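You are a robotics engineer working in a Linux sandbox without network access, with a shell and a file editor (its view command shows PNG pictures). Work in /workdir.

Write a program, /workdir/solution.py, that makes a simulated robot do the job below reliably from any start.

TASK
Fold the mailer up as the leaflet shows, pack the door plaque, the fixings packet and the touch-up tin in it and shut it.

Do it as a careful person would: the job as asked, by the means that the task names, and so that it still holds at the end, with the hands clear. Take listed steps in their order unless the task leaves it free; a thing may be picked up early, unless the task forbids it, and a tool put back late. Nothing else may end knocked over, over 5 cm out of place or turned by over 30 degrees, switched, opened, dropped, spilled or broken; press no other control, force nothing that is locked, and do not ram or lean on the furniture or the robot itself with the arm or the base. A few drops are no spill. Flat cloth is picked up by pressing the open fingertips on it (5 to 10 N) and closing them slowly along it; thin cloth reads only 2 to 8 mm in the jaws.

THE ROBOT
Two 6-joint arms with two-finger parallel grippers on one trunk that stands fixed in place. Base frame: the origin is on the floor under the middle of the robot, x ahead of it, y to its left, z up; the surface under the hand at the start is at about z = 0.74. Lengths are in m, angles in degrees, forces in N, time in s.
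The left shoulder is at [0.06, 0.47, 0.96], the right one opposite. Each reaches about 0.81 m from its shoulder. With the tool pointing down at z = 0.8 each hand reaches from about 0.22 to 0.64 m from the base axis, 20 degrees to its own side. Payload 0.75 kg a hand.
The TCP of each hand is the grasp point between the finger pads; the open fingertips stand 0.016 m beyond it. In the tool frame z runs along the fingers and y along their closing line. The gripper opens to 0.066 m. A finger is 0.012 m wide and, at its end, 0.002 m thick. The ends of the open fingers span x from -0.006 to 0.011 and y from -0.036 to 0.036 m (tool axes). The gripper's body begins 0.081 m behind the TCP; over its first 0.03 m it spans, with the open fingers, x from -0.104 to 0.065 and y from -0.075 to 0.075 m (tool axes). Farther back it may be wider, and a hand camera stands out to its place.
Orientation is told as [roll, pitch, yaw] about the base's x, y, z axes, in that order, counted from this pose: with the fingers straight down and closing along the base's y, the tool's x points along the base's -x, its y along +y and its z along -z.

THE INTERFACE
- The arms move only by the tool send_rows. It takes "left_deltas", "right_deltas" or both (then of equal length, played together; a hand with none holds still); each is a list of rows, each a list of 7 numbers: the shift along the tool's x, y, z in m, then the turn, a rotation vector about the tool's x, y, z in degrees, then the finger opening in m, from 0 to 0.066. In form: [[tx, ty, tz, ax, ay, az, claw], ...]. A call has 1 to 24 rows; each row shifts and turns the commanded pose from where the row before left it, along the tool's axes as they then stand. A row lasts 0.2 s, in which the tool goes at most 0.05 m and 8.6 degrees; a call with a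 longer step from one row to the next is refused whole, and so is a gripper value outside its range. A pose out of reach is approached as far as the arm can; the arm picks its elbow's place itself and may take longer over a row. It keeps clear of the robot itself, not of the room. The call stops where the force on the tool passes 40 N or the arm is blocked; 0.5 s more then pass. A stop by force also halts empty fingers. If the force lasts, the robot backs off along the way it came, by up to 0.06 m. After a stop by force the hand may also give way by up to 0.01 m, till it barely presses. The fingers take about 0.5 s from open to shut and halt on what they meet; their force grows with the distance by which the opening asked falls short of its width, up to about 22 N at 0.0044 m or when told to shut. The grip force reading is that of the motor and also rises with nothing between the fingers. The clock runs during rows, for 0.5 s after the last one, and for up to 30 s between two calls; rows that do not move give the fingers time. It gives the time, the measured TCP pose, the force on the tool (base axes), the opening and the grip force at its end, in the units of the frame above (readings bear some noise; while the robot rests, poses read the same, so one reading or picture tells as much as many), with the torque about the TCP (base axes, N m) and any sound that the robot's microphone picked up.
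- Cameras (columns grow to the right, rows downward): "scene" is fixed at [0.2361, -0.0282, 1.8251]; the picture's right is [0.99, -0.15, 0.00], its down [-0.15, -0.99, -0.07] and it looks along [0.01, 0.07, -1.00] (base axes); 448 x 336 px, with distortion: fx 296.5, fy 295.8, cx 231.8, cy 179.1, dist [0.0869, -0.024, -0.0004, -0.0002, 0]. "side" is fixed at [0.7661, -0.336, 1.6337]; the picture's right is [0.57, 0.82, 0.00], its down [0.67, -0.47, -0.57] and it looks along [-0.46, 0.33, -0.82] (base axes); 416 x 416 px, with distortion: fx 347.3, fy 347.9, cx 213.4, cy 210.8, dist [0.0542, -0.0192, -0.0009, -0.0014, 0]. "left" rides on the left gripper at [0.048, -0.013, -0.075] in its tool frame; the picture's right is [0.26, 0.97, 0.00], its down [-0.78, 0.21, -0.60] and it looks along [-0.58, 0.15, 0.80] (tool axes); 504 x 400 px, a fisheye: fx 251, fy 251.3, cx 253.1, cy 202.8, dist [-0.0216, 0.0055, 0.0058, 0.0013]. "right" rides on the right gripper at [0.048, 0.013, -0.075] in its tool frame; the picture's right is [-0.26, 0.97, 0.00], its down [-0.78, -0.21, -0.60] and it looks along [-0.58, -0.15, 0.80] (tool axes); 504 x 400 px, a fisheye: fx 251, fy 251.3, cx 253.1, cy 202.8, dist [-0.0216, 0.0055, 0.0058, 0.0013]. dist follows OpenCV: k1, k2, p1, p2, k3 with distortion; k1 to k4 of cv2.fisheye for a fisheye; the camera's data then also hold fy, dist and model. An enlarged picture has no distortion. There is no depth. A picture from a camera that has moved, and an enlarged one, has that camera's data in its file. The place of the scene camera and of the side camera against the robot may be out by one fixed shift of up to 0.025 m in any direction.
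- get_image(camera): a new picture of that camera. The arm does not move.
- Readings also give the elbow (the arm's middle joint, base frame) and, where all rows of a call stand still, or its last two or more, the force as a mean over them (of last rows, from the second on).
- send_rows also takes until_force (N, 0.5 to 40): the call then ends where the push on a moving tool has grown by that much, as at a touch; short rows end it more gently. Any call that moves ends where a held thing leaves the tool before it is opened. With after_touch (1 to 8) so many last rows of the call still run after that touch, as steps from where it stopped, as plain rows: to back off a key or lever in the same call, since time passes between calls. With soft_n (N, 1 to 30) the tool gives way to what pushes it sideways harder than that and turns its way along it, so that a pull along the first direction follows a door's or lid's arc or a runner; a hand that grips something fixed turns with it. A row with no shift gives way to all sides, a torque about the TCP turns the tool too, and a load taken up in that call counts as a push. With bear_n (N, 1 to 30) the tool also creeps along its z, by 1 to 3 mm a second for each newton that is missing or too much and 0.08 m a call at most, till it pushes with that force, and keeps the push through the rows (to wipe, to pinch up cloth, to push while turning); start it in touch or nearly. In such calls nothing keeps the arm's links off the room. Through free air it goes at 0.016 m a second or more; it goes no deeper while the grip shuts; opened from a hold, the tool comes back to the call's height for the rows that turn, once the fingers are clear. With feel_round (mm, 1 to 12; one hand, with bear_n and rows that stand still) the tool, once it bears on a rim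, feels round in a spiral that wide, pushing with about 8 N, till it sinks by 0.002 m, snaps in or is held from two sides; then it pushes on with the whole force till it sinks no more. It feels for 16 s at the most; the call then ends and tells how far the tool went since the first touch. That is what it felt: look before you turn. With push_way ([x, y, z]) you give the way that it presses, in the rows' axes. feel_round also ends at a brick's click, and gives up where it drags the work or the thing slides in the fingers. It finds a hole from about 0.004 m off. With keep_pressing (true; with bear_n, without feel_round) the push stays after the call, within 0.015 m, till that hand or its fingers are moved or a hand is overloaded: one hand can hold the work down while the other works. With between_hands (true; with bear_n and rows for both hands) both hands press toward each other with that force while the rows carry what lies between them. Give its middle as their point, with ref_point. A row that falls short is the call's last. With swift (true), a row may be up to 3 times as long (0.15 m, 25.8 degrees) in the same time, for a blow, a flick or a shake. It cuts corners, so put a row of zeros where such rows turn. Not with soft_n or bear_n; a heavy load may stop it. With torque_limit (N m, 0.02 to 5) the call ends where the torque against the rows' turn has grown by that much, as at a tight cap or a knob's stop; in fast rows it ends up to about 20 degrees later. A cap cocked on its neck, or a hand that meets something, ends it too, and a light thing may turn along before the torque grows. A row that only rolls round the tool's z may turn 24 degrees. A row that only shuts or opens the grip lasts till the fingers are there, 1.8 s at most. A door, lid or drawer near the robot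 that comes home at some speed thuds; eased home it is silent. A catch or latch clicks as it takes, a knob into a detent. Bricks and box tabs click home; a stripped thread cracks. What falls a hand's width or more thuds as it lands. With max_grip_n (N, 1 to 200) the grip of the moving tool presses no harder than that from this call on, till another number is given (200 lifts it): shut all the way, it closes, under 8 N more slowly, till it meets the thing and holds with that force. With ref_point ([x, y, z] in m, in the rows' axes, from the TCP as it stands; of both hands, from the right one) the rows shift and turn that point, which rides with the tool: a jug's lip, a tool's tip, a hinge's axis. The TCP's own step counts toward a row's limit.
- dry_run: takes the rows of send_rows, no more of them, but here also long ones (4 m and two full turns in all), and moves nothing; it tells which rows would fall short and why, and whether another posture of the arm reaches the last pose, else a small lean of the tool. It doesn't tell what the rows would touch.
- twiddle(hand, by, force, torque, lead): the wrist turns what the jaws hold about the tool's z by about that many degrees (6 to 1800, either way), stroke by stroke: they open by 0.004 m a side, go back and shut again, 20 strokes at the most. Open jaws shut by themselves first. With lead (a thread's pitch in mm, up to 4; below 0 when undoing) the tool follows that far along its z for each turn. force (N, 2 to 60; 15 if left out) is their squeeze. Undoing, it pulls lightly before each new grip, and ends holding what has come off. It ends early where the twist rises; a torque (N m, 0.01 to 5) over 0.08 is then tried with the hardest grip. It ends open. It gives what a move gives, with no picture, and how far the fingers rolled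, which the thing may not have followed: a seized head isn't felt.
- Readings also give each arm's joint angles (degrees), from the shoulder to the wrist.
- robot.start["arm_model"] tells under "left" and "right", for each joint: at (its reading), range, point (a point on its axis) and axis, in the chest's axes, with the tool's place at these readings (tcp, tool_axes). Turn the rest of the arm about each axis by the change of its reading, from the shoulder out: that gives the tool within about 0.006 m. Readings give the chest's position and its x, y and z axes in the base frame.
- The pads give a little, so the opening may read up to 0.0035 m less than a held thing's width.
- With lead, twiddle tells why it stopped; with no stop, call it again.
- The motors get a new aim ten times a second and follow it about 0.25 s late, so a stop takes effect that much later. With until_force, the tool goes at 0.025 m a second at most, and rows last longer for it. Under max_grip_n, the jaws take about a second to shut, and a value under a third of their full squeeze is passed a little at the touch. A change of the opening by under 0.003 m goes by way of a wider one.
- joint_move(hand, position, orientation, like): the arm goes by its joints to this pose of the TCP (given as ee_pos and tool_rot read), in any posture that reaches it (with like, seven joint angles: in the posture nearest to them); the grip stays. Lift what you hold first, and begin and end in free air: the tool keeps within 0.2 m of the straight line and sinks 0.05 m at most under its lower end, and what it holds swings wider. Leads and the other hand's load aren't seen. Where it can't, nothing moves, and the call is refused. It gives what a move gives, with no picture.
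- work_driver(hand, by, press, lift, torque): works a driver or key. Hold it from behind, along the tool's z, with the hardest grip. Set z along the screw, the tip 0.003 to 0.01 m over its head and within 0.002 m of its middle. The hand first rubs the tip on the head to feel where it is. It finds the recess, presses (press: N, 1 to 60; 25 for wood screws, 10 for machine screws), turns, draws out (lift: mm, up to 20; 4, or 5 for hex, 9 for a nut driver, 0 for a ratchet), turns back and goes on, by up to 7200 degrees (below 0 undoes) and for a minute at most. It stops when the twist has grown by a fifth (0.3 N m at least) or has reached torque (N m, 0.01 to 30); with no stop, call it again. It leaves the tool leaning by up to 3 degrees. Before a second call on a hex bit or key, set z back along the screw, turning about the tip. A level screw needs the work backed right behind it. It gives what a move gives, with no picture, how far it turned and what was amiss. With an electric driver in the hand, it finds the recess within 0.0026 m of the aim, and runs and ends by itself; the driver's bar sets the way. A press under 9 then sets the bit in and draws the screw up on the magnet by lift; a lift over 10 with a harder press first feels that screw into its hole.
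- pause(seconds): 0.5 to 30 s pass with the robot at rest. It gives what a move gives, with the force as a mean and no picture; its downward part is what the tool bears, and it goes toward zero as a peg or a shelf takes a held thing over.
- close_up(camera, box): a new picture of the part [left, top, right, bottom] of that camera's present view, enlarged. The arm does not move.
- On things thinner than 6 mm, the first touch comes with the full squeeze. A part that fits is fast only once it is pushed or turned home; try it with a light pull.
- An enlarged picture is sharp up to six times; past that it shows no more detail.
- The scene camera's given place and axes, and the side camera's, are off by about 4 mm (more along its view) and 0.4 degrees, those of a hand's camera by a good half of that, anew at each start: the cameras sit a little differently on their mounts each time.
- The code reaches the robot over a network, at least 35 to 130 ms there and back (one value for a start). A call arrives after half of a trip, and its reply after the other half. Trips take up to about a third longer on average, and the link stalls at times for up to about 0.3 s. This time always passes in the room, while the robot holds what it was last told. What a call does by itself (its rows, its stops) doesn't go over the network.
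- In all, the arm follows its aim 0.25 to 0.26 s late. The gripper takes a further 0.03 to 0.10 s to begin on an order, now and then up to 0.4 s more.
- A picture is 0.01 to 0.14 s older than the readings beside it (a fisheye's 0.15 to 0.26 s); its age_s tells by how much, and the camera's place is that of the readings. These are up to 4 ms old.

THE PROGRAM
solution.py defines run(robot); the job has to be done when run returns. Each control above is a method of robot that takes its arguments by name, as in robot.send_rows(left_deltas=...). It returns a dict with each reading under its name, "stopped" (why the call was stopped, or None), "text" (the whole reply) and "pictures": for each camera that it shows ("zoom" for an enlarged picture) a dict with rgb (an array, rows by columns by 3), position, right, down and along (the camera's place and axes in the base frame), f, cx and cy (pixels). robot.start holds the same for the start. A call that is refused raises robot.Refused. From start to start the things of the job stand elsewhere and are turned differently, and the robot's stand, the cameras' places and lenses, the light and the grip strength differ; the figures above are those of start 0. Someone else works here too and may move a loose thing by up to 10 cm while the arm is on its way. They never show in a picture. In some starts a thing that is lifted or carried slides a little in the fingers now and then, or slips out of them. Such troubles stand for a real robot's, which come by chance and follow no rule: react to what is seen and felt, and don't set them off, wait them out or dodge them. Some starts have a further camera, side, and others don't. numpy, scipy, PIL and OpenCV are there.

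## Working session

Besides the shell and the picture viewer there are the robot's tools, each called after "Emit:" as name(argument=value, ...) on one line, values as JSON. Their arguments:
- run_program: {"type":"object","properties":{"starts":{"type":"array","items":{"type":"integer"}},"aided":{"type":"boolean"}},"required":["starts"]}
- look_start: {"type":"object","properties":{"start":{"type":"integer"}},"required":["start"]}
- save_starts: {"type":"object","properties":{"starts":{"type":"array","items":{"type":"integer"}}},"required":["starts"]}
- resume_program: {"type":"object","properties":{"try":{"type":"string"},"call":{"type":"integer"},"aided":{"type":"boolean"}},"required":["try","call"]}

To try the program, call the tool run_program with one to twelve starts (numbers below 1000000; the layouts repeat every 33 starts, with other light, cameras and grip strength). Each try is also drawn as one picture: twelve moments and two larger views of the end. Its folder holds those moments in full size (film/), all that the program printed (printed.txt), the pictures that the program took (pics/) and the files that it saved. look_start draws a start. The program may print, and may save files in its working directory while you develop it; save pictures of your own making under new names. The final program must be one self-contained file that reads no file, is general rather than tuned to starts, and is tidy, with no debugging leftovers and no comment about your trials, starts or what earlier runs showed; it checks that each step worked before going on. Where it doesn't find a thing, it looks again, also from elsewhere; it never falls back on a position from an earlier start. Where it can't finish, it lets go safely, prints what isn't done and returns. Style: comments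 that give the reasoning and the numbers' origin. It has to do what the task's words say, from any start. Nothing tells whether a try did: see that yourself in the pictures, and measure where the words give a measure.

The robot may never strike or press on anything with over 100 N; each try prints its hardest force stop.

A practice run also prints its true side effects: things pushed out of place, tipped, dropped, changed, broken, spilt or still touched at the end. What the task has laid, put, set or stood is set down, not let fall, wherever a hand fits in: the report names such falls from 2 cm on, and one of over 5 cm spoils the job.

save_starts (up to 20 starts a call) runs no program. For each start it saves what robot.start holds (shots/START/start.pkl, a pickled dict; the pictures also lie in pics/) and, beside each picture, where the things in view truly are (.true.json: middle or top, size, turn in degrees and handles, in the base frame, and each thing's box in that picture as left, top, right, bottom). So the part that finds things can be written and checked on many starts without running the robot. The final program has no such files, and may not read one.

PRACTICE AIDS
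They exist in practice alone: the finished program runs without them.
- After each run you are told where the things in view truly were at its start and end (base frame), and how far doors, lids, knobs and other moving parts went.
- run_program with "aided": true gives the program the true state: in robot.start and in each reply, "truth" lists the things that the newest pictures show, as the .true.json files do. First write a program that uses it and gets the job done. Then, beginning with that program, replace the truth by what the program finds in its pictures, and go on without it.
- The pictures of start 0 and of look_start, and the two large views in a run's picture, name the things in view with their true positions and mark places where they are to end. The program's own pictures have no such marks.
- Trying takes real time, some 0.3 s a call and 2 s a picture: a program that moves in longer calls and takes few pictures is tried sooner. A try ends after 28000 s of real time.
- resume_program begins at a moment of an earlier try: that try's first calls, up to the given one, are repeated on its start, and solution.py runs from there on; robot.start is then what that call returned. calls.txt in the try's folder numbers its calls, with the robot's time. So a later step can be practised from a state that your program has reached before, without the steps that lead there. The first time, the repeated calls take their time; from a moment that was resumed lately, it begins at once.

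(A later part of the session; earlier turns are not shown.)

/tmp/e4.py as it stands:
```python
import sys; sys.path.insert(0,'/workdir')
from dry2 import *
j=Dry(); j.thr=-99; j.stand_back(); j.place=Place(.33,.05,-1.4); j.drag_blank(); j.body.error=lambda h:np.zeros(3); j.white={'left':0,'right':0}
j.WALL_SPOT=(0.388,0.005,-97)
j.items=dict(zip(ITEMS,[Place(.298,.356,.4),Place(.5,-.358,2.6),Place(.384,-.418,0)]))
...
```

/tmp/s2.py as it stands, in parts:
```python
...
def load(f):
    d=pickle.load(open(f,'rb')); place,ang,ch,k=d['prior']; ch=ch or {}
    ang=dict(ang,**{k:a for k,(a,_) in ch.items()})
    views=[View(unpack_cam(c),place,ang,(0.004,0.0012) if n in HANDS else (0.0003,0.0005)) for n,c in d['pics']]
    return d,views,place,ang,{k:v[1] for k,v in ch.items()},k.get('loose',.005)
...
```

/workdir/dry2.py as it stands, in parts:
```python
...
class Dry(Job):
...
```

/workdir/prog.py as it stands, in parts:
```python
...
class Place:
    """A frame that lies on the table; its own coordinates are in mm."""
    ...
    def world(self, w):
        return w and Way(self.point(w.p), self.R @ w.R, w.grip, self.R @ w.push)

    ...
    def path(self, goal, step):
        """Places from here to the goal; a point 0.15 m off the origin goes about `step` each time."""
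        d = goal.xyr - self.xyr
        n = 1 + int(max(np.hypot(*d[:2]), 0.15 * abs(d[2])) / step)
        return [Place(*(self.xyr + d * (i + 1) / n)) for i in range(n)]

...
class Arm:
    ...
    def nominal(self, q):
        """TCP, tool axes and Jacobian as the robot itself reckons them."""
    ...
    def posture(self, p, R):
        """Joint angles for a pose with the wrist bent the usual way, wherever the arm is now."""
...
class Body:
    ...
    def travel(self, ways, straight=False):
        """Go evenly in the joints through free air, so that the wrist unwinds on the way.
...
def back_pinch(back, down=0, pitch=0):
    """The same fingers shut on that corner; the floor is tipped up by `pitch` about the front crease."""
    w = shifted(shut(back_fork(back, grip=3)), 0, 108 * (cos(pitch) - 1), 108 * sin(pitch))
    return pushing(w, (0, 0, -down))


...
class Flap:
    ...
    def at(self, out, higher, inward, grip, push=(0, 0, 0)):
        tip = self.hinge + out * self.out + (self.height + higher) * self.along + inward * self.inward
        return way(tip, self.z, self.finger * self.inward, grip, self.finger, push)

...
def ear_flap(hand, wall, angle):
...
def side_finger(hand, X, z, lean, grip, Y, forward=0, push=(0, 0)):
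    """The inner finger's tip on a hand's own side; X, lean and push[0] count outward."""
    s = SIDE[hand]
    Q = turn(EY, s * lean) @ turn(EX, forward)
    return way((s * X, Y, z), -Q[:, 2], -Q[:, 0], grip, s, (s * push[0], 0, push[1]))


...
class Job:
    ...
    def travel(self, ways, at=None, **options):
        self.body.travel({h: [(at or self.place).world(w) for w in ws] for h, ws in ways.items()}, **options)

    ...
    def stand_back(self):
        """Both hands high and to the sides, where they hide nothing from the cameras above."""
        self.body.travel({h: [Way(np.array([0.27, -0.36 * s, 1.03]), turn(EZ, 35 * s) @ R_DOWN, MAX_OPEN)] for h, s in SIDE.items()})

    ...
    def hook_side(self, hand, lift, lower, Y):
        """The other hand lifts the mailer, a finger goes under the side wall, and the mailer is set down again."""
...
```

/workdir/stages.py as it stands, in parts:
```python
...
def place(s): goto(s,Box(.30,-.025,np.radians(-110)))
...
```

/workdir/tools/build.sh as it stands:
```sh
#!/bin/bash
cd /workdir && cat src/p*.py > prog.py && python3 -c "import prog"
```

View /workdir/view/b.png

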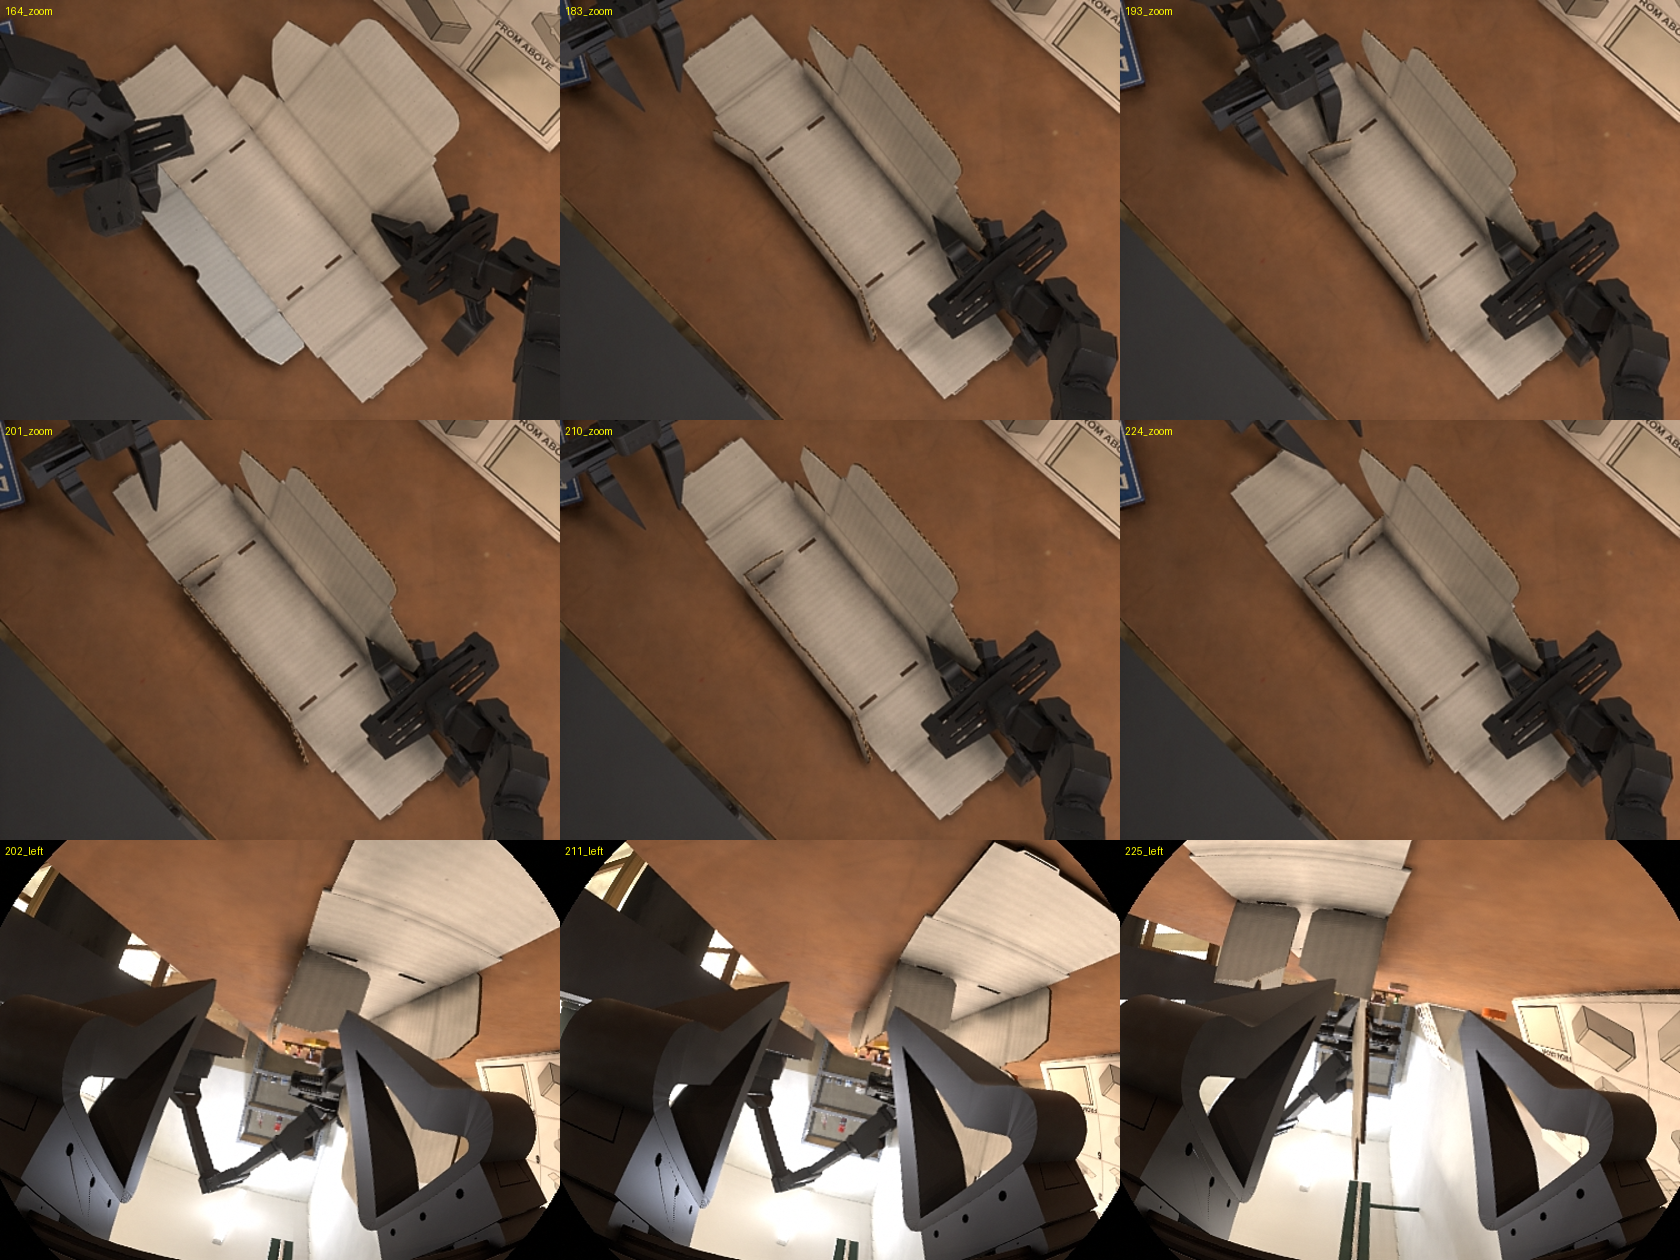

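```bash
cd /workdir; python3 /tmp/e4.py | grep -n "hook_side" | head -12; cat tools/go.sh; cat dev.py | head -120; ls -d runs/11[0-9]* runs/12* | tr '\n' ' '
```

```text
#!/bin/bash
# usage: go.sh "python kwargs for play"
cd /workdir; tools/build.sh || exit 1
printf 'import sys; sys.path.insert(0,"/workdir")\nfrom dv import *\ndef run(robot): play(robot,%s)\n' "$1" > solution.py; python3 -c "import solution"
import sys,time,pickle,os
from core import *
from vis2 import *
from vis import fit_cam
from lib0 import truth, zoom
np.set_printoptions(precision=2,suppress=True,linewidth=200)
SHORT={'front wall':'front','back wall':'back','lid':'lid','tuck flap':'tuck'}
for s,n in(('left','L'),('right','R')):
    for a,b in(('outer wall','outer'),('wall top','top'),('inner wall','inner'),('back ear','earB'),('front ear','earF'),('lid wing','wing')): SHORT[f'{s} {a}']=b+n
def tang(r): return {SHORT[n[7:]]:t['now'] for n,t in truth(r).items() if 'now' in t}
class Box:
    def __init__(s,x,y,yaw): s.set(x,y,yaw)
    def set(s,x,y,yaw): s.o=np.array([x,y,TABLE]); s.yaw=yaw; s.R=rot([0,0,yaw])
    def p(s,*v): return s.o+s.R@np.array(v,float)/1000
    def inv(s,p): return s.R.T@(p-s.o)*1000
    def pose(s,tip,z,y,g=0,finger=0,F=(0,0,0)):
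        R=s.R@frame(z,y); return (s.p(*tip)-R@(TIP+[0,finger*g/2,0]),R,g,s.R@np.array(F,float))
    def tip(s,a,finger=0):
        p,R=a.pose; return s.inv(p+R@(TIP+[0,finger*a.opening/2,0])).round(1)
def tbox(r):
    m=truth(r)['mailer']; return Box(*m['centre'][:2],np.radians(m['yaw']))
def tilt(deg,az):
    """tool axis leaning so that the hand lies toward azimuth az (box frame)"""
    a,z=np.radians(deg),np.radians(az); return np.array([-np.sin(a)*np.cos(z),-np.sin(a)*np.sin(z),-np.cos(a)])
def calibrate(B,box):
    views={h:[] for h in HANDS}; pics={h:[] for h in HANDS}
    for (x,y,z,lean,az,yaw) in((150,40,170,0,0,0),(150,110,120,15,0,-35),(190,60,90,35,0,-85),(130,-10,130,25,-40,-60),(120,150,110,20,60,10),(130,60,80,15,0,30)):
        W={}
        for h,s in(('left',-1),('right',1)):
            zz=tilt(lean,az)*[s,1,1]; yy=np.array([-np.cos(np.radians(yaw)),s*np.sin(np.radians(yaw)),0])
            W[h]=[box.pose((s*x,y,z),zz,yy,MAX_OPEN),None]
        B.move(free=True,**W)
        for h in HANDS:
            a=B.arm[h]; ct=a.in_tool(B.robot.get_image(camera=h)['pictures'][h]); pics[h].append(ct)
            c=a.camera(ct); p=a.pose[0]; f=fit_cam(c,box.p(0,0,T),box.R,p)
            if f and f['n']>80: views[h].append((a.q.copy(),ct,f['cam'],p,sqrt_info(np.linalg.inv(f['cov'])/.5**2,np.r_[[.002]*3,[.0005]*3])))
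    for h in HANDS:
        a=B.arm[h]; c=dict(pics[h][0],rgb=np.max([p['rgb'] for p in pics[h]],0)); x,H,q=fit_mount(c,a.opening)
        a.th,r=fit_arm(a,views[h],(x,sqrt_info(H/.4**2,np.r_[[.0005]*3,[.0003]*3])),box.o,box.R)
        print(h,'mount q',q,'res',r,'th',np.degrees(a.th[:6]),a.th[6:9]*1e3,np.degrees(a.th[9:14]),a.th[14:]*1e3)
    return views
def begin(robot):
    B=Body(robot); box=tbox(robot.start)
    B.move(free=True,step=.04,**{h:[(np.array([.33,s*.25,1.0]),R_DOWN,None)] for h,s in(('left',1),('right',-1))})
    key='/workdir/cache/th_%d.pkl'%int(1e4*abs(robot.start['left_ee_pos'][0])+1e7*abs(robot.start['right_ee_pos'][1]))
    if os.path.exists(key):
        for h,th in pickle.load(open(key,'rb')).items(): B.arm[h].th=th
    else:
        calibrate(B,box); pickle.dump({h:B.arm[h].th for h in HANDS},open(key.split('/')[-1],'wb'))
    return B,box
def rep(B,box,tag='',f=(0,0)):
    r=B.reply; m=truth(r).get('mailer'); L,R=B.arm['left'],B.arm['right']
    mm='' if not m else f"M{box.inv(np.array(m['centre'])).round(0)} {m['yaw']} t{m['tilt']}"
    print(tag,r['time'],'L',box.tip(L,f[0]),(box.R.T@L.force).round(0),'R',box.tip(R,f[1]),(box.R.T@R.force).round(0),mm,' '.join(f'{k}={v:.0f}' for k,v in sorted(tang(r).items()) if abs(v)>.9))
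def arc(H,u,th,r,t=0):
    """point of a flap with hinge point H, flat direction u (box frame): th degrees up, r along it, t off its mid-plane (inner side +)"""
    a=np.radians(th); u=np.array([*u,0.]); z=np.array([0,0,1.])
    return np.array([*H,1.5])+r*(u*np.cos(a)+z*np.sin(a))+t*(z*np.cos(a)-u*np.sin(a))
SG={'left':-1,'right':1}
def mir(v,s): return np.array(v,float)*[s,1,1]
def drag(B,box,to,X=125,dz=-6):
    P=lambda b,z:{h:[b.pose((s*X,0,z),mir(tilt(15,-20),s),[-1,0,0])] for h,s in SG.items()}
    B.move(**P(box,60),free=True); B.move(**P(box,12),free=True); B.move(**P(box,dz),step=.005); rep(B,box,'press')
    n=int(max(np.linalg.norm(to.o-box.o),abs(to.yaw-box.yaw)*.125)/.008)+1
    W=[P(Box(*(box.o+(to.o-box.o)*t)[:2],box.yaw+(to.yaw-box.yaw)*t),dz) for t in np.arange(1,n+1)/n]
    B.move(**{h:[w[h][0] for w in W] for h in SG}); rep(B,to,'dragged')
    B.move(**P(to,12),step=.006); rep(B,to,'up'); B.move(**P(to,60),free=True)
    return tbox(B.reply)
LOG=[]
_take=Body.take
def take(s,r):
    _take(s,r)
    for h,a in s.arm.items():
        qc=a.ik(*a.aim,a.q,a.fk); J=a.fk(a.q)[2]
        if qc is not None: LOG.append((h,r['time'],a.q.copy(),qc,a.goal_q.copy(),a.side.copy(),J.T@np.r_[r[h+'_torque'],r[h+'_wrist_force']]))
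    pickle.dump(LOG,open('log.pkl','wb'))
    return r
Body.take=take
def tipzoom(robot,a,finger,half=45,cache={}):
    h=a.name
    if h not in cache: cache[h]=Arm(h,robot.start).in_tool(robot.start['pictures'][h])
    c=nudged(cache[h],a.th[11:],cache[h]['position']); return zoom(robot,h,c,TIP+[0,finger*a.opening/2,0],half)
def seezoom(robot,a,P,half=45,cache={}):
    h=a.name
    if h not in cache: cache[h]=Arm(h,robot.start).in_tool(robot.start['pictures'][h])
    return zoom(robot,h,a.camera(cache[h]),P,half)
runs/110_start22 runs/110_start30 runs/110_start31 runs/110_start33 runs/110_start38 runs/110_start40 runs/110_start41 runs/110_start45 runs/110_start47 runs/110_start50 runs/110_start61 runs/110_start9 runs/111_start67 runs/111_start68 runs/111_start69 runs/111_start70 runs/111_start72 runs/111_start76 runs/111_start77 runs/111_start79 runs/111_start81 runs/111_start82 runs/111_start84 runs/111_start85 runs/112_start70 runs/112_start77 runs/112_start85 runs/112_start86 runs/112_start87 runs/112_start89 runs/112_start90 runs/112_start91 runs/112_start92 runs/112_start93 runs/112_start95 runs/112_start98 runs/113_start100 runs/113_start101 runs/113_start102 runs/113_start104 runs/113_start105 runs/113_start106 runs/113_start107 runs/113_start108 runs/113_start109 runs/113_start111 runs/113_start113 runs/113_start99 runs/114_start113 runs/115_start103 runs/115_start110 runs/115_start112 runs/115_start114 runs/115_start115 runs/115_start116 runs/115_start117 runs/115_start118 runs/115_start121 runs/115_start127 runs/115_start129 runs/115_start130 runs/116_start1000 runs/116_start1001 runs/116_start1002 runs/116_start1003 runs/116_start1004 runs/116_start1005 runs/116_start1006 runs/116_start1007 runs/116_start1008 runs/116_start1009 runs/116_start1010 runs/116_start1011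 runs/117_start1001 runs/117_start129 runs/118_start1001 runs/119_start1001 runs/120_start103 runs/121_start1012 runs/121_start1013 runs/121_start1014 runs/121_start1015 runs/121_start1016 runs/121_start1017 runs/121_start1018 runs/121_start1019 runs/121_start1020 runs/121_start1021 runs/121_start1022 runs/121_start1023 
```

```bash
cd /workdir; sed -n 1,148p src/p1_base.py; cat /tmp/g2.py; cat /tmp/e4.py
```

```text
"""Fold the mailer as its leaflet shows, pack the three things in it and shut it.

Card springs back, so each crease is bent beyond its final angle while the other hand holds the
mailer. Between the steps a model of the mailer (its place and hinge angles) is fitted to the
pictures; this aims the next step and tells whether the last one worked.

The mailer's frame is in mm: X to the right, Y from the front wall toward the lid, z up, with the
origin under the middle of the floor. The base frame is in m. Angles are in degrees unless they
belong to a joint, a rotation vector or a yaw.
"""
import time
from collections import namedtuple
from contextlib import contextmanager, suppress

import cv2
import numpy as np
from scipy.optimize import least_squares
from scipy.spatial.transform import Rotation

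HANDS = ("left", "right")
SIDE = {"left": -1, "right": 1}             # sign of X on each hand's side of the mailer
TABLE = 0.74
MAX_OPEN = 0.066
R_DOWN = np.diag([-1.0, 1.0, -1.0])         # tool axes at roll = pitch = yaw = 0
TIP = np.array([0.003, 0.0, 0.0163])        # middle of the shut fingers' end, in the tool frame
EX, EY, EZ = np.eye(3)

# A waypoint: TCP, tool axes, opening (None keeps it) and the force that the fingertips shall give.
Way = namedtuple("Way", "p R grip push", defaults=(None, np.zeros(3)))


class Trouble(Exception):
    """A step did not work."""


class Blocked(Trouble):
    """The robot stopped a move because the hand met something."""


# ---------------------------------------------------------------------------------- geometry

def rot(v):
    return cv2.Rodrigues(np.asarray(v, float))[0]


def turn(axis, degrees):
    return rot(axis * np.radians(degrees))


def rotvec(R):
    return Rotation.from_matrix(R).as_rotvec()


def unit(v):
    return np.asarray(v, float) / np.linalg.norm(v)


def cos(degrees):
    return np.cos(np.radians(degrees))


def sin(degrees):
    return np.sin(np.radians(degrees))


def frame(z, y):
    """Tool axes with the fingers along z, closing as nearly along y as they can."""
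    z = unit(z)
    y = unit(np.asarray(y, float) - z * np.dot(y, z))
    return np.stack([np.cross(y, z), y, z], 1)


def project(cam, points):
    """Pixels of points in the base frame."""
    d = np.atleast_2d(points) - cam["position"]
    x, y, z = d @ cam["right"], d @ cam["down"], d @ cam["along"]
    if cam.get("model") == "fisheye":
        r = np.hypot(x, y) + 1e-12
        a = np.minimum(np.arctan2(r, z), 1.5)
        scale = a * (1 + a * a * np.polyval(cam["dist"][::-1], a * a)) / r
        u, v = x * scale, y * scale
    else:
        u, v = x / np.maximum(z, 1e-3), y / np.maximum(z, 1e-3)
        if cam.get("model") == "radial":
            k1, k2, p1, p2, k3 = cam["dist"]
            r2 = np.minimum(u * u + v * v, 1.5)
            s = 1 + k1 * r2 + k2 * r2**2 + k3 * r2**3
            u, v = (u * s + 2 * p1 * u * v + p2 * (r2 + 2 * u * u),
                    v * s + p1 * (r2 + 2 * v * v) + 2 * p2 * u * v)
    return np.stack([cam["f"] * u + cam["cx"], cam.get("fy", cam["f"]) * v + cam["cy"]], 1)


def carried(cam, R, t):
    """The camera after the rigid motion x -> R x + t."""
    return dict(cam, position=R @ cam["position"] + t, **{k: R @ cam[k] for k in ("right", "down", "along")})


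def nudged(cam, x, about=None):
    """The camera turned by x[:3] about a point (its own place, if none) and shifted by x[3:]."""
    about = cam["position"] if about is None else about
    R = rot(x[:3])
    return carried(cam, R, about - R @ about + x[3:])


class Place:
    """A frame that lies on the table; its own coordinates are in mm."""

    def __init__(self, x, y, yaw):
        self.xyr = np.array([x, y, yaw], float)
        self.origin, self.yaw, self.R = np.array([x, y, TABLE]), yaw, rot([0, 0, yaw])

    def point(self, local):
        return self.origin + np.asarray(local, float) @ self.R.T / 1000

    def local(self, point):
        return (point - self.origin) @ self.R * 1000

    def world(self, w):
        return w and Way(self.point(w.p), self.R @ w.R, w.grip, self.R @ w.push)

    def own(self, w):
        return Way(self.local(w.p), self.R.T @ w.R, w.grip, self.R.T @ w.push)

    def path(self, goal, step):
        """Places from here to the goal; a point 0.15 m off the origin goes about `step` each time."""
        d = goal.xyr - self.xyr
        n = 1 + int(max(np.hypot(*d[:2]), 0.15 * abs(d[2])) / step)
        return [Place(*(self.xyr + d * (i + 1) / n)) for i in range(n)]

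    def near(self, other, distance, degrees):
        d = other.xyr - self.xyr
        return np.hypot(*d[:2]) < distance and abs(d[2]) < np.radians(degrees)


# -------------------------------------------------------------------------------------- arms

JOINTS = [0, 1, 3, 4, 5, 6]                 # the third of the seven readings is no real joint
# Measured on the joints: how far each trails its aim when last driven down or up (friction and
# sag), and its stiffness in N m per radian, which turns a wanted force into an offset of the aim.
LAG = np.radians([[-0.15, -1.85, -0.3, -0.1, -0.3, -0.3], [0.15, 0.25, 0.65, 0.3, 0.1, 0.1]])
STIFFNESS = np.array([140.0, 170, 250, 70, 100, 30])


class Arm:
    """One arm: where it truly is, and which rows bring it to a wanted pose."""

    # Spread of the errors in `self.errors`: six joint zeros, shift (3) and tilt (2) of the arm's
    # foot, turn (3) and shift (3) of the camera on its mount.
import re,sys
# usage: run function hand keys [from to]
run,fn,hand,keys=sys.argv[1:5]; a,b=(int(sys.argv[5]),int(sys.argv[6])) if len(sys.argv)>5 else (0,999)
out=[]
for l in open(f'/workdir/runs/{run}/log.txt'):
    if not re.search(fn,l): continue
    if l.startswith(('#','   >>','==','FAILED')): out.append(l.strip()[:170]); continue
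    m=re.match(r'\s+\w+:(\d+) (\d+)s',l)
    if not m: continue
    o=m[1][-3:]
    for h in hand:
        x=re.search(h+r'\[([^]]*)\] e(\[[^]]*\]) g([\d.]+) F(\[[^]]*\])',l)
        o+=' '+h+','.join(f'{float(v):.0f}' for v in x[1].split())+' e'+x[2][1:-1]+(' g'+x[3] if 'g' in keys.split() else '')+(' F'+x[4][1:-1] if 'F' in keys.split() else '')
    for k in keys.split():
        x=re.search(r'\s'+k+r'=(-?[\d.]+)',l)
        if x: o+=f' {k[:3]}{float(x[1]):.0f}'
    x=re.search(r' (t\d+)? ?\[(-?\d+,-?\d+)\](-?\d+)\.\d$',l.rstrip())
    if x: o+=f' {x[1] or ""} @{x[2]},{x[3]}'
    out.append(o)
print('\n'.join(out[a:b]))
import sys; sys.path.insert(0,'/workdir')
from dry2 import *
j=Dry(); j.thr=-99; j.stand_back(); j.place=Place(.33,.05,-1.4); j.drag_blank(); j.body.error=lambda h:np.zeros(3); j.white={'left':0,'right':0}
j.WALL_SPOT=(0.388,0.005,-97)
j.items=dict(zip(ITEMS,[Place(.298,.356,.4),Place(.5,-.358,2.6),Place(.384,-.418,0)]))
for n in 'pry_wing lift_back pinch_back carry_forward crease_front raise_front left_side hand_over right_side crease_tuck right_wing left_wing pack_items shut_lid square_up stand_back'.split():
    j.thr=3 if n!="square_up" else 99; j.card=n in("left_wing","pack_items","shut_lid","square_up"); j.angle.update(front=82) if n=='left_side' else 0; print('--',n); getattr(j,n)()
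```

```bash
cd /workdir; cat dv.py; cat dry2.py; grep -h "hook_side" runs/115_start103/log.txt | cut -c1-260; grep -n "def side_finger" -A14 src/p4_poses.py; sed -n 1,40p src/p4_poses.py
```

```text
"""development wrapper: logs estimates against the truth, saves pictures and checkpoints"""
import sys,os,glob,pickle,time,traceback,inspect; sys.path.insert(0,'/workdir')
import prog
from prog import *
np.set_printoptions(precision=1,suppress=True,linewidth=220)
NAME={'front wall':'front','back wall':'back','lid':'lid','tuck flap':'tuck'}
for h in HANDS:
    for a,b in(('outer wall','outer'),('wall top','top'),('inner wall','inner'),('back ear','back ear'),('front ear','front ear'),('lid wing','wing')): NAME[f'{h} {a}']=f'{h} {b}'
def short(k): return k if ' ' not in k else k[0].upper()+''.join(w[0] for w in k.split()[1:])
LOC=pickle.load(open('/workdir/cache/loc.pkl','rb'))
OLD={'front':'front','back':'back','lid':'lid','tuck':'tuck'}
for h,n in(('left','L'),('right','R')):
    for a,b in(('outer','outer'),('top','top'),('inner','inner'),('back ear','earB'),('front ear','earF'),('wing','wing')): OLD[f'{h} {a}']=b+n
def tang(T): return {NAME[n[7:]]:t['now'] for n,t in T.items() if 'now' in t}
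def tplace(T,last):
    now=tang(T); F=folded(dict(last,**now)); A,W=[],[]
    if 'mailer' in T: A.append([0,0]); W.append(T['mailer']['centre'][:2])
    for n,t in T.items():
        if 'now' not in t: continue
        k=NAME[n[7:]]; j=k; ok=True
        while PANELS[j].parent: ok&=j in now; j=PANELS[j].parent
        if ok:
            for p,w in zip(LOC[OLD[k]],(t['centre'],t['pivot'])): A.append((F[k][0]@p+F[k][1])[:2]); W.append(w[:2])
    if not A or (len(A)<=3 and 'mailer' not in T): return None
    A=np.array(A)/1000; W=np.array(W); a,w=A-A.mean(0),W-W.mean(0)
    yaw=np.arctan2(np.sum(a[:,0]*w[:,1]-a[:,1]*w[:,0]),np.sum(a*w)) if len(A)>3 else np.radians(T['mailer']['yaw'])
    return Place(*(W.mean(0)-rot([0,0,yaw])[:2,:2]@A.mean(0)),yaw)
class Spy:
    def __init__(s,robot,n=0): s.__dict__.update(r=robot,n=n,start=robot.start,Refused=robot.Refused,T={},reply=None,wall={},now=0)
    def __getattr__(s,k):
        f=getattr(s.r,k)
        def g(**a):
            s.n+=1; t=time.time(); r=s.reply=f(**a); s.wall[k]=s.wall.get(k,0)+time.time()-t
            s.now=r.get('time',s.now)
            if k in('get_image','close_up'): s.T.update({t['name']:t for t in r.get('truth',[])})
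            x=[l[:110] for l in r['text'].split('\n') if l.startswith(('stopped','heard')) or 'out of reach' in l]
            if x: print('   >>',where(),s.now,x)
            s.live={t['name']:t for t in r.get('truth',[])}
            return r
        return g
def where():
    f=[x for x in inspect.stack(0) if x.filename.endswith('prog.py') and x.function not in('move','travel','send','go_on','<lambda>','<listcomp>','look','view','picture','look_widely','look_at_lid','settle','pause','bent_to','expect','guarded','suppose')]
    return f'{f[0].function}:{f[0].lineno}' if f else ''
def pack_cam(c): return dict(c,rgb=cv2.imencode('.png',c['rgb'])[1])
def unpack_cam(c): return dict(c,rgb=cv2.imdecode(c['rgb'],1))
VERBOSE={}
_take=Body.take
def take(b,reply):
    _take(b,reply); j=VERBOSE.get('job'); w=where()
    if j and any(w.startswith(k) for k in VERBOSE['in']):
        o=f'    {w} {reply["time"]:.0f}s'
        for h,a in b.arm.items():
            if h[0].upper() in VERBOSE['hands']:
                p,g=j.place.own(a.pose),j.place.own(a.goal); f=VERBOSE['finger']
                tip=p.p+p.R@(1000*TIP+[0,f*p.grip*500,0])
                o+=f' {h[0].upper()}{np.round(tip,1)} e{ints(p.p-g.p)} g{p.grip*1000:.1f} F{ints(np.array(reply[h+"_wrist_force"])@j.place.R)}'
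        now=tang(b.robot.live); m=b.robot.live.get('mailer',{})
        print(o,' '.join(f'{short(k)}={v:g}' for k,v in now.items() if short(k) in VERBOSE['keys']),f't{m["tilt"]}' if m.get('tilt') else '',(ints(np.array(m['centre'][:2])*1000)+str(m['yaw'])) if m else '')
    return reply
Body.take=take
FITS=[]
_track=prog.track
def track_(*a,**k):
    f=_track(*a,**k); FITS.append(f'sh{f.share:.2f}/{f.score:.0f}'+(f'@{f.angles["lid"]:.0f},{f.angles.get("tuck",0):.0f}' if 'lid' in a[3] else '')); return f
prog.track=track_
class Dev(Job):
    def look_at_lid(s,*g):
        s.robot.T.clear(); prior=(s.place,dict(s.angle),dict(lid=0,tuck=0),g); Job.look_at_lid(s,*g); s.record('lid',prior,3)
    def bring_lid_forward(s): Job.bring_lid_forward(s); save(s,'bring_lid_forward')
    use_truth=False; count=0; gauge=None; last={}; keep=True
    def picture(s,name,around=None):
        c=Job.picture(s,name,around); s.pics=getattr(s,'pics',[])[-3:]+[(name,pack_cam(c))]; return c
    def truth(s):
        T=s.robot.T; s.last=dict(s.last,**tang(T)); p=tplace(T,s.last)
        if p is None: return None
        if s.gauge is None: return p
        a,b=s.gauge; return Place(*b.point(a.local(p.origin))[:2],p.yaw+b.yaw-a.yaw)
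    def record(s,kind,prior,n):
        s.count+=1; p=s.truth(); now=tang(s.robot.T); o=f'#{s.count} {where()} {s.robot.now:.0f}s'
        if p:
            o+=f' moved{ints(np.r_[prior[0].local(p.origin)[:2],np.degrees(p.yaw-prior[0].yaw)])} err{np.r_[p.local(s.place.origin)[:2],np.degrees(s.place.yaw-p.yaw)]}'
            t=s.robot.T.get('mailer',{}).get('tilt'); o+=f' TILT{t}' if t else ''
            ch=prior[2] or {}
            o+=' '+' '.join(f'{short(k)}={v:.0f}({s.angle.get(k,0)-v:+.0f})' for k,v in now.items() if k in ch or abs(s.angle.get(k,0)-v)>5 or abs(v-prior[1].get(k,0))>5)
            if s.keep: pickle.dump(dict(kind=kind,where=where(),prior=prior,pics=s.pics[-n:],place=p,angles=dict(s.last),now=now,tilt=t,white=getattr(s,'white',None),arms={h:(a.q,a.opening,a.pose) for h,a in s.arm.items()}),open(f'look{s.count:03d}.pkl','wb'))
            if s.use_truth and s.gauge:
                s.place=p; s.angle=dict(s.angle,**{k:v for k,v in now.items() if k in s.angle})
        else:
            o+=f' at{ints(s.place.xyr*[1000,1000,57.3])} '+' '.join(f'{short(k)}={s.angle[k]:.0f}' for k in prior[2] or {})
            if s.keep: pickle.dump(dict(kind=kind,where=where(),prior=prior,pics=s.pics[-n:],place=s.place,angles=dict(s.angle),now={},tilt=0,white=getattr(s,'white',None)),open(f'look{s.count:03d}.pkl','wb'))
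        print(o,' '.join(FITS)); FITS.clear()
    def look(s,changed=None,**k):
        s.robot.T.clear(); prior=(s.place,dict(s.angle),changed,k); Job.look(s,changed,**k); s.record('look',prior,len(k.get('cameras','abc')))
    def look_widely(s,*a):
        s.robot.T.clear(); prior=(s.place,dict(s.angle),None,a); r=Job.look_widely(s,*a); s.record('wide',prior,1); return r
    def calibrate(s):
        ok=Job.calibrate(s); s.gauge=None; p=s.truth()
        if ok:
            print('gauge',p and (s.place.xyr-p.xyr)*[1000,1000,57.3],'scene',s.fixed['scene'][1]*np.repeat([57.3,1000],3))
            for h,a in s.arm.items(): print(' ',h,np.degrees(a.errors[:6]),a.errors[6:9]*1e3)
            s.gauge=p and (p,s.place)
        return ok
    def spot_item(s,item,views,*a,**k):
        r=Job.spot_item(s,item,views,*a,**k); t=s.robot.T.get(item.name); e=''; s.count+=1; p=None
        if t and s.gauge:
            g,b=s.gauge; p=Place(*b.point(g.local(np.array(t['centre'])))[:2],np.radians(t['yaw'])+b.yaw-g.yaw)
            if r[0]: e=(r[0].xyr-p.xyr)*[1000,1000,57.3]; e[2]=(e[2]+90)%180-90 if item.length>46 else 0
        if s.keep: pickle.dump(dict(kind='item',item=item,args=a,pics=s.pics[-1:],place=s.place,angles=dict(s.angle),truth=p,white=getattr(s,'white',None)),open(f'item{s.count:03d}.pkl','wb'))
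        print(f'#{s.count}',item.name[-6:],s.pics[-1][0],r[0] and ints(r[0].xyr*[1000,1000,57.3]),f'{r[1]:.2f}',e); return r
def ints(v): return str(np.round(v).astype(int).tolist()).replace(' ','')
def save(j,name):
    spy=j.robot; j.robot=j.body.robot=None; pickle.dump((j,spy.n,spy.start),open(f'ck_{name}.pkl','wb')); j.robot=j.body.robot=spy; print(f'== {name} {spy.n}')
def whites(resume):
    if not resume: return {}
    d=[pickle.load(open(f,'rb')) for f in sorted(glob.glob('/workdir/runs/%s*/look*.pkl'%resume))]; d=[x for x in d if x['kind']=='look'][0]
    return {n:View(unpack_cam(c),d['place'],d['angles'],(0,0)).white for n,c in d['pics'] if n in HANDS}
def play(robot,first=None,last=None,resume=None,use_truth=False,verbose='',hands='LR',finger=0,keys='',patch=None):
    names=' '.join(n for _,n in STEPS).split(); out=sys.stdout; sys.stdout=open('log.txt','w',1); end='ok'
    if resume:
        j,n,start=pickle.load(open(glob.glob('/workdir/runs/%s*/ck_%s.pkl'%(resume if isinstance(resume,str) else '%03d_'%resume,first))[0],'rb')); j.robot=j.body.robot=Spy(robot,n); j.robot.start=start; names=names[names.index(first.replace('bring_lid_forward','pack_items'))+1:]
    else: j=Dev(Spy(robot))
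    j.white=getattr(j,'white',None) or whites(resume); j.carrying=getattr(j,'carrying',None); j.body.just_moved=True
    j.use_truth=use_truth; t=time.time(); VERBOSE.update({'job':j,'in':verbose.split(),'hands':hands,'finger':finger,'keys':keys.split()})
    if patch: sys.stdout=out; return patch(j)
    try:
        for n in names:
            getattr(j,n)(); save(j,n)
            if n==last: break
    except Exception as e:
        end=f'FAILED in {n}: {e!r}'; print('FAILED',repr(e)); print(''.join(traceback.format_tb(e.__traceback__)[1:5]))
        for c in('scene',)+HANDS: j.picture(c,j.surroundings(.08))
    print('wall',round(time.time()-t),{k:round(v) for k,v in j.robot.wall.items()})

    sys.stdout=out; print(end)
"""dry run of the program's steps: clearances along every move"""
import sys,pickle,inspect,os; sys.path.insert(0,'/workdir'); os.environ['OPENBLAS_NUM_THREADS']='1'
import chk, prog
from prog import *
from scipy.spatial import cKDTree
np.set_printoptions(precision=0,suppress=True,linewidth=200)
OLD={'front':'front','back':'back','lid':'lid','tuck':'tuck'}
for h,n in(('left','L'),('right','R')):
    for a,b in(('outer','outer'),('top','top'),('inner','inner'),('back ear','earB'),('front ear','earF'),('wing','wing')): OLD[f'{h} {a}']=b+n
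class OB:
    def __init__(s,p): s.o,s.R=p.origin,p.R
class Dry(Job):
    thr=4; card=False
    def __init__(s,start=chk.START):
        Job.__init__(s,type('R',(),dict(start=start))()); B=s.body; s.low=[]; s.rows=0; s.calls=0; s.looks=0; s.snaps=[]
        B.pause=lambda t:None; B.settle=lambda *h:None; B.send=s.send
    def send(s,plan,free=False):
        worst={}; n=len(next(iter(plan.values()))); s.rows+=n; s.calls+=1+(n-1)//24; s.body.clicks+=1; ang={OLD[k]:v for k,v in s.angle.items()}
        for i in range(n):
            P={}; M={}
            for h in plan:
                a=s.arm[h]; a.sense=np.clip(a.sense+(plan[h][i][0]-a.goal_q)/np.radians(.3),-1,1); a.goal_q,a.grip,a.push=plan[h][i]; a.q=a.goal_q; a.opening=max(a.grip,.002)
            for h,a in s.arm.items():
                g=a.goal; W=chk.handpts(h,g.p,g.R,g.grip); P[h]=W*1000
                if h in plan:
                    m,_=chk.margins(OB(s.place),h,g[:3],[ang] if s.card else [],skip=('floor',)); d=np.degrees(a.goal_q); m.pop('ftable')
                    m.update(shoulder=(66-d[1])*2,elbow=d[2]-35,wrist=min(abs(d[4])-8,120-d[4])*2,roll=172-abs(d[5]),leaf=(0.6-(W[:,0]-.3*(W[:,2]-TABLE))[W[:,1]>-.25].max(initial=0))*1000)
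                    J=a.nominal(a.goal_q)[2]; Fr=np.linalg.solve(J@J.T+1e-4*np.eye(6),J@(-a.sense*[.5,3.4,3.7,.3,.3,.05]))[3:]-a.push; m['force']=42-np.linalg.norm(Fr)
                    M.update({h[0].upper()+k:v for k,v in m.items()}); s.low.append(W[W[:,2]<TABLE+.022][::5])
            M['hands']=cKDTree(P['left']).query(P['right'])[0].min()-8
            for k,v in M.items():
                if v<worst.get(k,(s.thr,))[0]: worst[k]=(v,i)
        O=s.place.point(np.vstack(outlines(folded(s.angle)))); s.low.append(O[O[:,2]<TABLE+.02])
        f=[x for x in inspect.stack() if x.filename.endswith('prog.py') and x.function not in('move','travel','<lambda>')]
        if worst: print(f'{f[0].function}:{f[0].lineno} n={n}' if f else '',' '.join(f'{k}={v:.0f}@{i}' for k,(v,i) in sorted(worst.items(),key=lambda kv:kv[1])[:7]))
    def look(s,changed=None,**k): s.looks+=1; s.angle=dict(s.angle,**{k:a for k,(a,_) in (changed or {}).items()})
    def look_widely(s,*a): s.looks+=1
    def holds(s,i): return True
    def view(s,*a,**k): pass
    def spot_item(s,i,*a,**k): return s.items[i],1
    def snap(s):
        s.snaps.append(({h:s.place.local(chk.handpts(h,*a.goal[:3])) for h,a in s.arm.items()},{OLD[k]:v for k,v in s.angle.items()}))
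    def look_at_lid(s,*g):
        s.travel({h:[watching(h)] for h in HANDS}); s.angle.update(lid=g[0][0],tuck=g[0][1])
        if len(g)==3 and g[0][0]==300: s.card=False
#23 hook_side:1665 280s moved[1,-1,0] err[ 0.  -0.3 -0.1] Li=6(+0) Lt=6(-0) Lo=9(+1) sh0.98/223
#31 hook_side:1665 368s moved[0,-2,-1] err[-1.1 -1.   0.1] TILT1 Ri=6(+0) Rt=6(+0) Ro=10(-1) sh0.85/210
169:def side_finger(hand, X, z, lean, grip, Y, forward=0, push=(0, 0)):
170-    """The inner finger's tip on a hand's own side; X, lean and push[0] count outward."""
171-    s = SIDE[hand]
172-    Q = turn(EY, s * lean) @ turn(EX, forward)
173-    return way((s * X, Y, z), -Q[:, 2], -Q[:, 0], grip, s, (s * push[0], 0, push[1]))
174-
175-
176-def side_chain(outer, rolled, r):
177-    """A point r along the outside of the inner wall (X, z), and the force there that holds all three creases.
178-
179-    The two creases of the narrow top share the angle `rolled` evenly.
180-    """
181-    d = np.array([[cos(a), sin(a)] for a in (outer, outer + rolled / 2, outer + rolled)])
182-    first = np.array([93.3, 1.5])
183-    last = first + 65 * d[0] + 6.9 * d[1]


# ------------------------------------------------------- hand poses, all in the mailer's own frame
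# The leans and contact points were chosen with a model of the gripper so that its body clears the
# card, the table, the robot's stand and the other hand, and the wrist stays away from its straight pose.

# Spring of each crease in N m per radian, from the force it takes to bend it.
WALL, EAR, SIDE_WALL, INNER_WALL, LID, TUCK, WING = 0.48, 0.16, 0.29, 0.27, 0.44, 0.42, 0.26
# The outermost corners of the gripper's body in the tool's frame: rail, camera and motor.
GRIPPER = np.array([(x, s * y, z) for s in (1, -1) for x, y, z in
                    ((20, 73, -72), (-20, 73, -72), (65, 27, -64), (-104, 23, -84), (-104, 23, -135))]) / 1000
UPRIGHT = 84        # the ears let the front and back wall lean out to this angle


def moment(spring, angle, most=0.0):
    """What holds a crease at an angle, in N mm. It keeps 0.58 of the most that it was bent beyond 5 degrees."""
    return 1000 * max(0.0, spring * np.radians(angle - 0.58 * (max(most, angle, 5) - 5)))


def way(tip, z, y, grip=0.0, finger=0, push=(0, 0, 0)):
    """The waypoint that puts a fingertip (+1 or -1 along y; 0 between them) at `tip`. The grip is in mm."""
    R = frame(z, y)
    return Way(np.array(tip, float) - R @ (1000 * TIP + [0, finger * grip / 2, 0]), R, grip / 1000, np.array(push, float))


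def leaning(lean, azimuth, roll=0):
    """Tool z and y of a hand that leans toward an azimuth. With no roll it closes across the lean, camera up."""
    z = -np.array([sin(lean) * cos(azimuth), sin(lean) * sin(azimuth), cos(lean)])
    return z, turn(z, roll) @ [sin(azimuth), -cos(azimuth), 0]


def shifted(w, *by):
    return w._replace(p=w.p + by, push=np.zeros(3))


def pushing(w, force):
    return w._replace(push=np.array(force, float))


def shut(w):
```

```bash
cd /workdir; cat > /tmp/e5.py <<'E'
import sys,glob,json; sys.path.insert(0,'/workdir')
from dry2 import *
np.set_printoptions(precision=1)
j=Dry(); j.thr=-99; j.stand_back(); j.body.error=lambda h:np.zeros(3); j.white={'left':0,'right':0}
for spot in ((0.403,0.01,-97),(0.388,0.005,-97),(0.388,0.005,-93),(0.388,0.005,-101),(0.41,0.0,-99)):
    print(spot); j.place=Place(spot[0],spot[1],np.radians(spot[2])); j.angle=dict(front=86,back=88)
    j.thr=-99; j.travel({'right':[back_pinch(92,14)],'left':[ear_flap('left','back',88).at(80,45,20,50)]}); j.thr=30
    j.hook_side("left", [back_pinch(88, 3), back_pinch(76, pitch=7), back_pinch(70, pitch=24), None],[back_pinch(76, pitch=8), back_pinch(86, 3), back_pinch(92, 16), None], 20)
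    a=j.arm['left']
    for X,z in((243,8),(220,5)):
        w=j.place.world(side_finger('left',X,z,46,0,20)); q=a.posture(w.p,w.R); print(np.degrees(q), np.linalg.svd(a.nominal(q)[2])[1][-1]*1000)
E
python3 /tmp/e5.py; python3 - <<'E'
import json
for n in ('211_left','225_left'):
    print(json.load(open('/workdir/runs/121_start1020/pics/%s.json'%n)))
E
cat > solution.py <<'E'
import pickle
def run(robot):
    s=robot.start
    print(s['text'][:1500])
    for c in ('scene','left','right'):
        r=robot.get_image(camera=c)
    print([(t['name'],t['centre'],t.get('tilt'),t.get('now'),t.get('yaw')) for t in r['truth'] if 'mailer'==t['name']])
    pickle.dump(s,open('st.pkl','wb'))
E
```

```text
(0.403, 0.01, -97)
hook_side:1687 n=20 Ltable=11@18 Rforce=12@16 Lforce=15@0 Rtable=20@13
hook_side:1688 n=4 Ltable=8@2 Lforce=16@2
hook_side:1689 n=10 Ltable=9@0 Rforce=14@2 Rtable=19@3 Lforce=22@0
[  9.2  42.2 102.3  62.1  54.4 -44.5] 154.69610427376193
[ 12.4  42.8 101.8  64.1  52.8 -43.6] 151.48805107895055
(0.388, 0.005, -97)
hook_side:1687 n=20 Ltable=11@18 Rforce=14@16 Lforce=16@0 Rtable=20@13
hook_side:1688 n=4 Ltable=8@2 Lforce=17@2
hook_side:1689 n=10 Ltable=9@0 Rforce=15@2 Rtable=19@3 Lforce=22@0
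[ 10.3  40.7 105.9  64.1  53.  -46.5] 155.57590957636455
[ 13.5  41.4 105.3  66.3  51.3 -45.7] 151.84551328923826
(0.388, 0.005, -93)
hook_side:1687 n=20 Ltable=11@18 Rforce=12@16 Lforce=17@0 Rtable=20@13
hook_side:1688 n=4 Ltable=8@2 Lforce=18@2
hook_side:1689 n=10 Ltable=9@0 Rforce=14@2 Rtable=19@3 Lforce=22@0
[ 10.4  38.  112.8  70.1  49.4 -50.4] 150.88879038727495
[ 13.8  38.8 111.8  72.4  47.8 -49.4] 146.35910681458378
(0.388, 0.005, -101)
hook_side:1687 n=20 Ltable=11@18 Lforce=15@0 Rforce=15@13 Rtable=20@13
hook_side:1688 n=4 Ltable=8@2 Lforce=16@2
hook_side:1689 n=10 Ltable=9@0 Rforce=16@2 Rtable=19@3 Lforce=22@0
[ 10.4  43.8  98.6  59.1  57.  -43.3] 153.79399125861318
[ 13.4  44.3  98.4  61.   55.2 -42.4] 151.4115755858401
(0.41, 0.0, -99)
hook_side:1687 n=20 Ltable=11@18 Rforce=13@16 Lforce=14@0 Rtable=20@13
hook_side:1688 n=4 Ltable=8@2 Lforce=15@2
hook_side:1689 n=10 Ltable=9@0 Rforce=14@2 Rtable=19@3 Lforce=21@0
[ 10.4  44.8  96.2  59.5  56.6 -41.1] 150.38426647194328
[ 13.4  45.4  95.8  61.2  54.9 -40.1] 147.87110558320967
{'position': [0.3454, 0.2973, 0.8335], 'right': [0.9749, -0.1331, -0.1784], 'down': [0.1621, -0.1255, 0.9788], 'along': [-0.1526, -0.9831, -0.1008], 'f': 251.0, 'cx': 253.1, 'cy': 202.8, 'fy': 251.3, 'dist': [-0.0216, 0.0055, 0.0058, 0.0013], 'model': 'fisheye', 'age_s': 0.225}
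{'position': [0.4648, 0.2647, 0.8044], 'right': [0.9921, 0.0321, -0.1217], 'down': [0.1183, 0.0949, 0.9885], 'along': [0.0432, -0.9949, 0.0903], 'f': 251.0, 'cx': 253.1, 'cy': 202.8, 'fy': 251.3, 'dist': [-0.0216, 0.0055, 0.0058, 0.0013], 'model': 'fisheye', 'age_s': 0.221}
```

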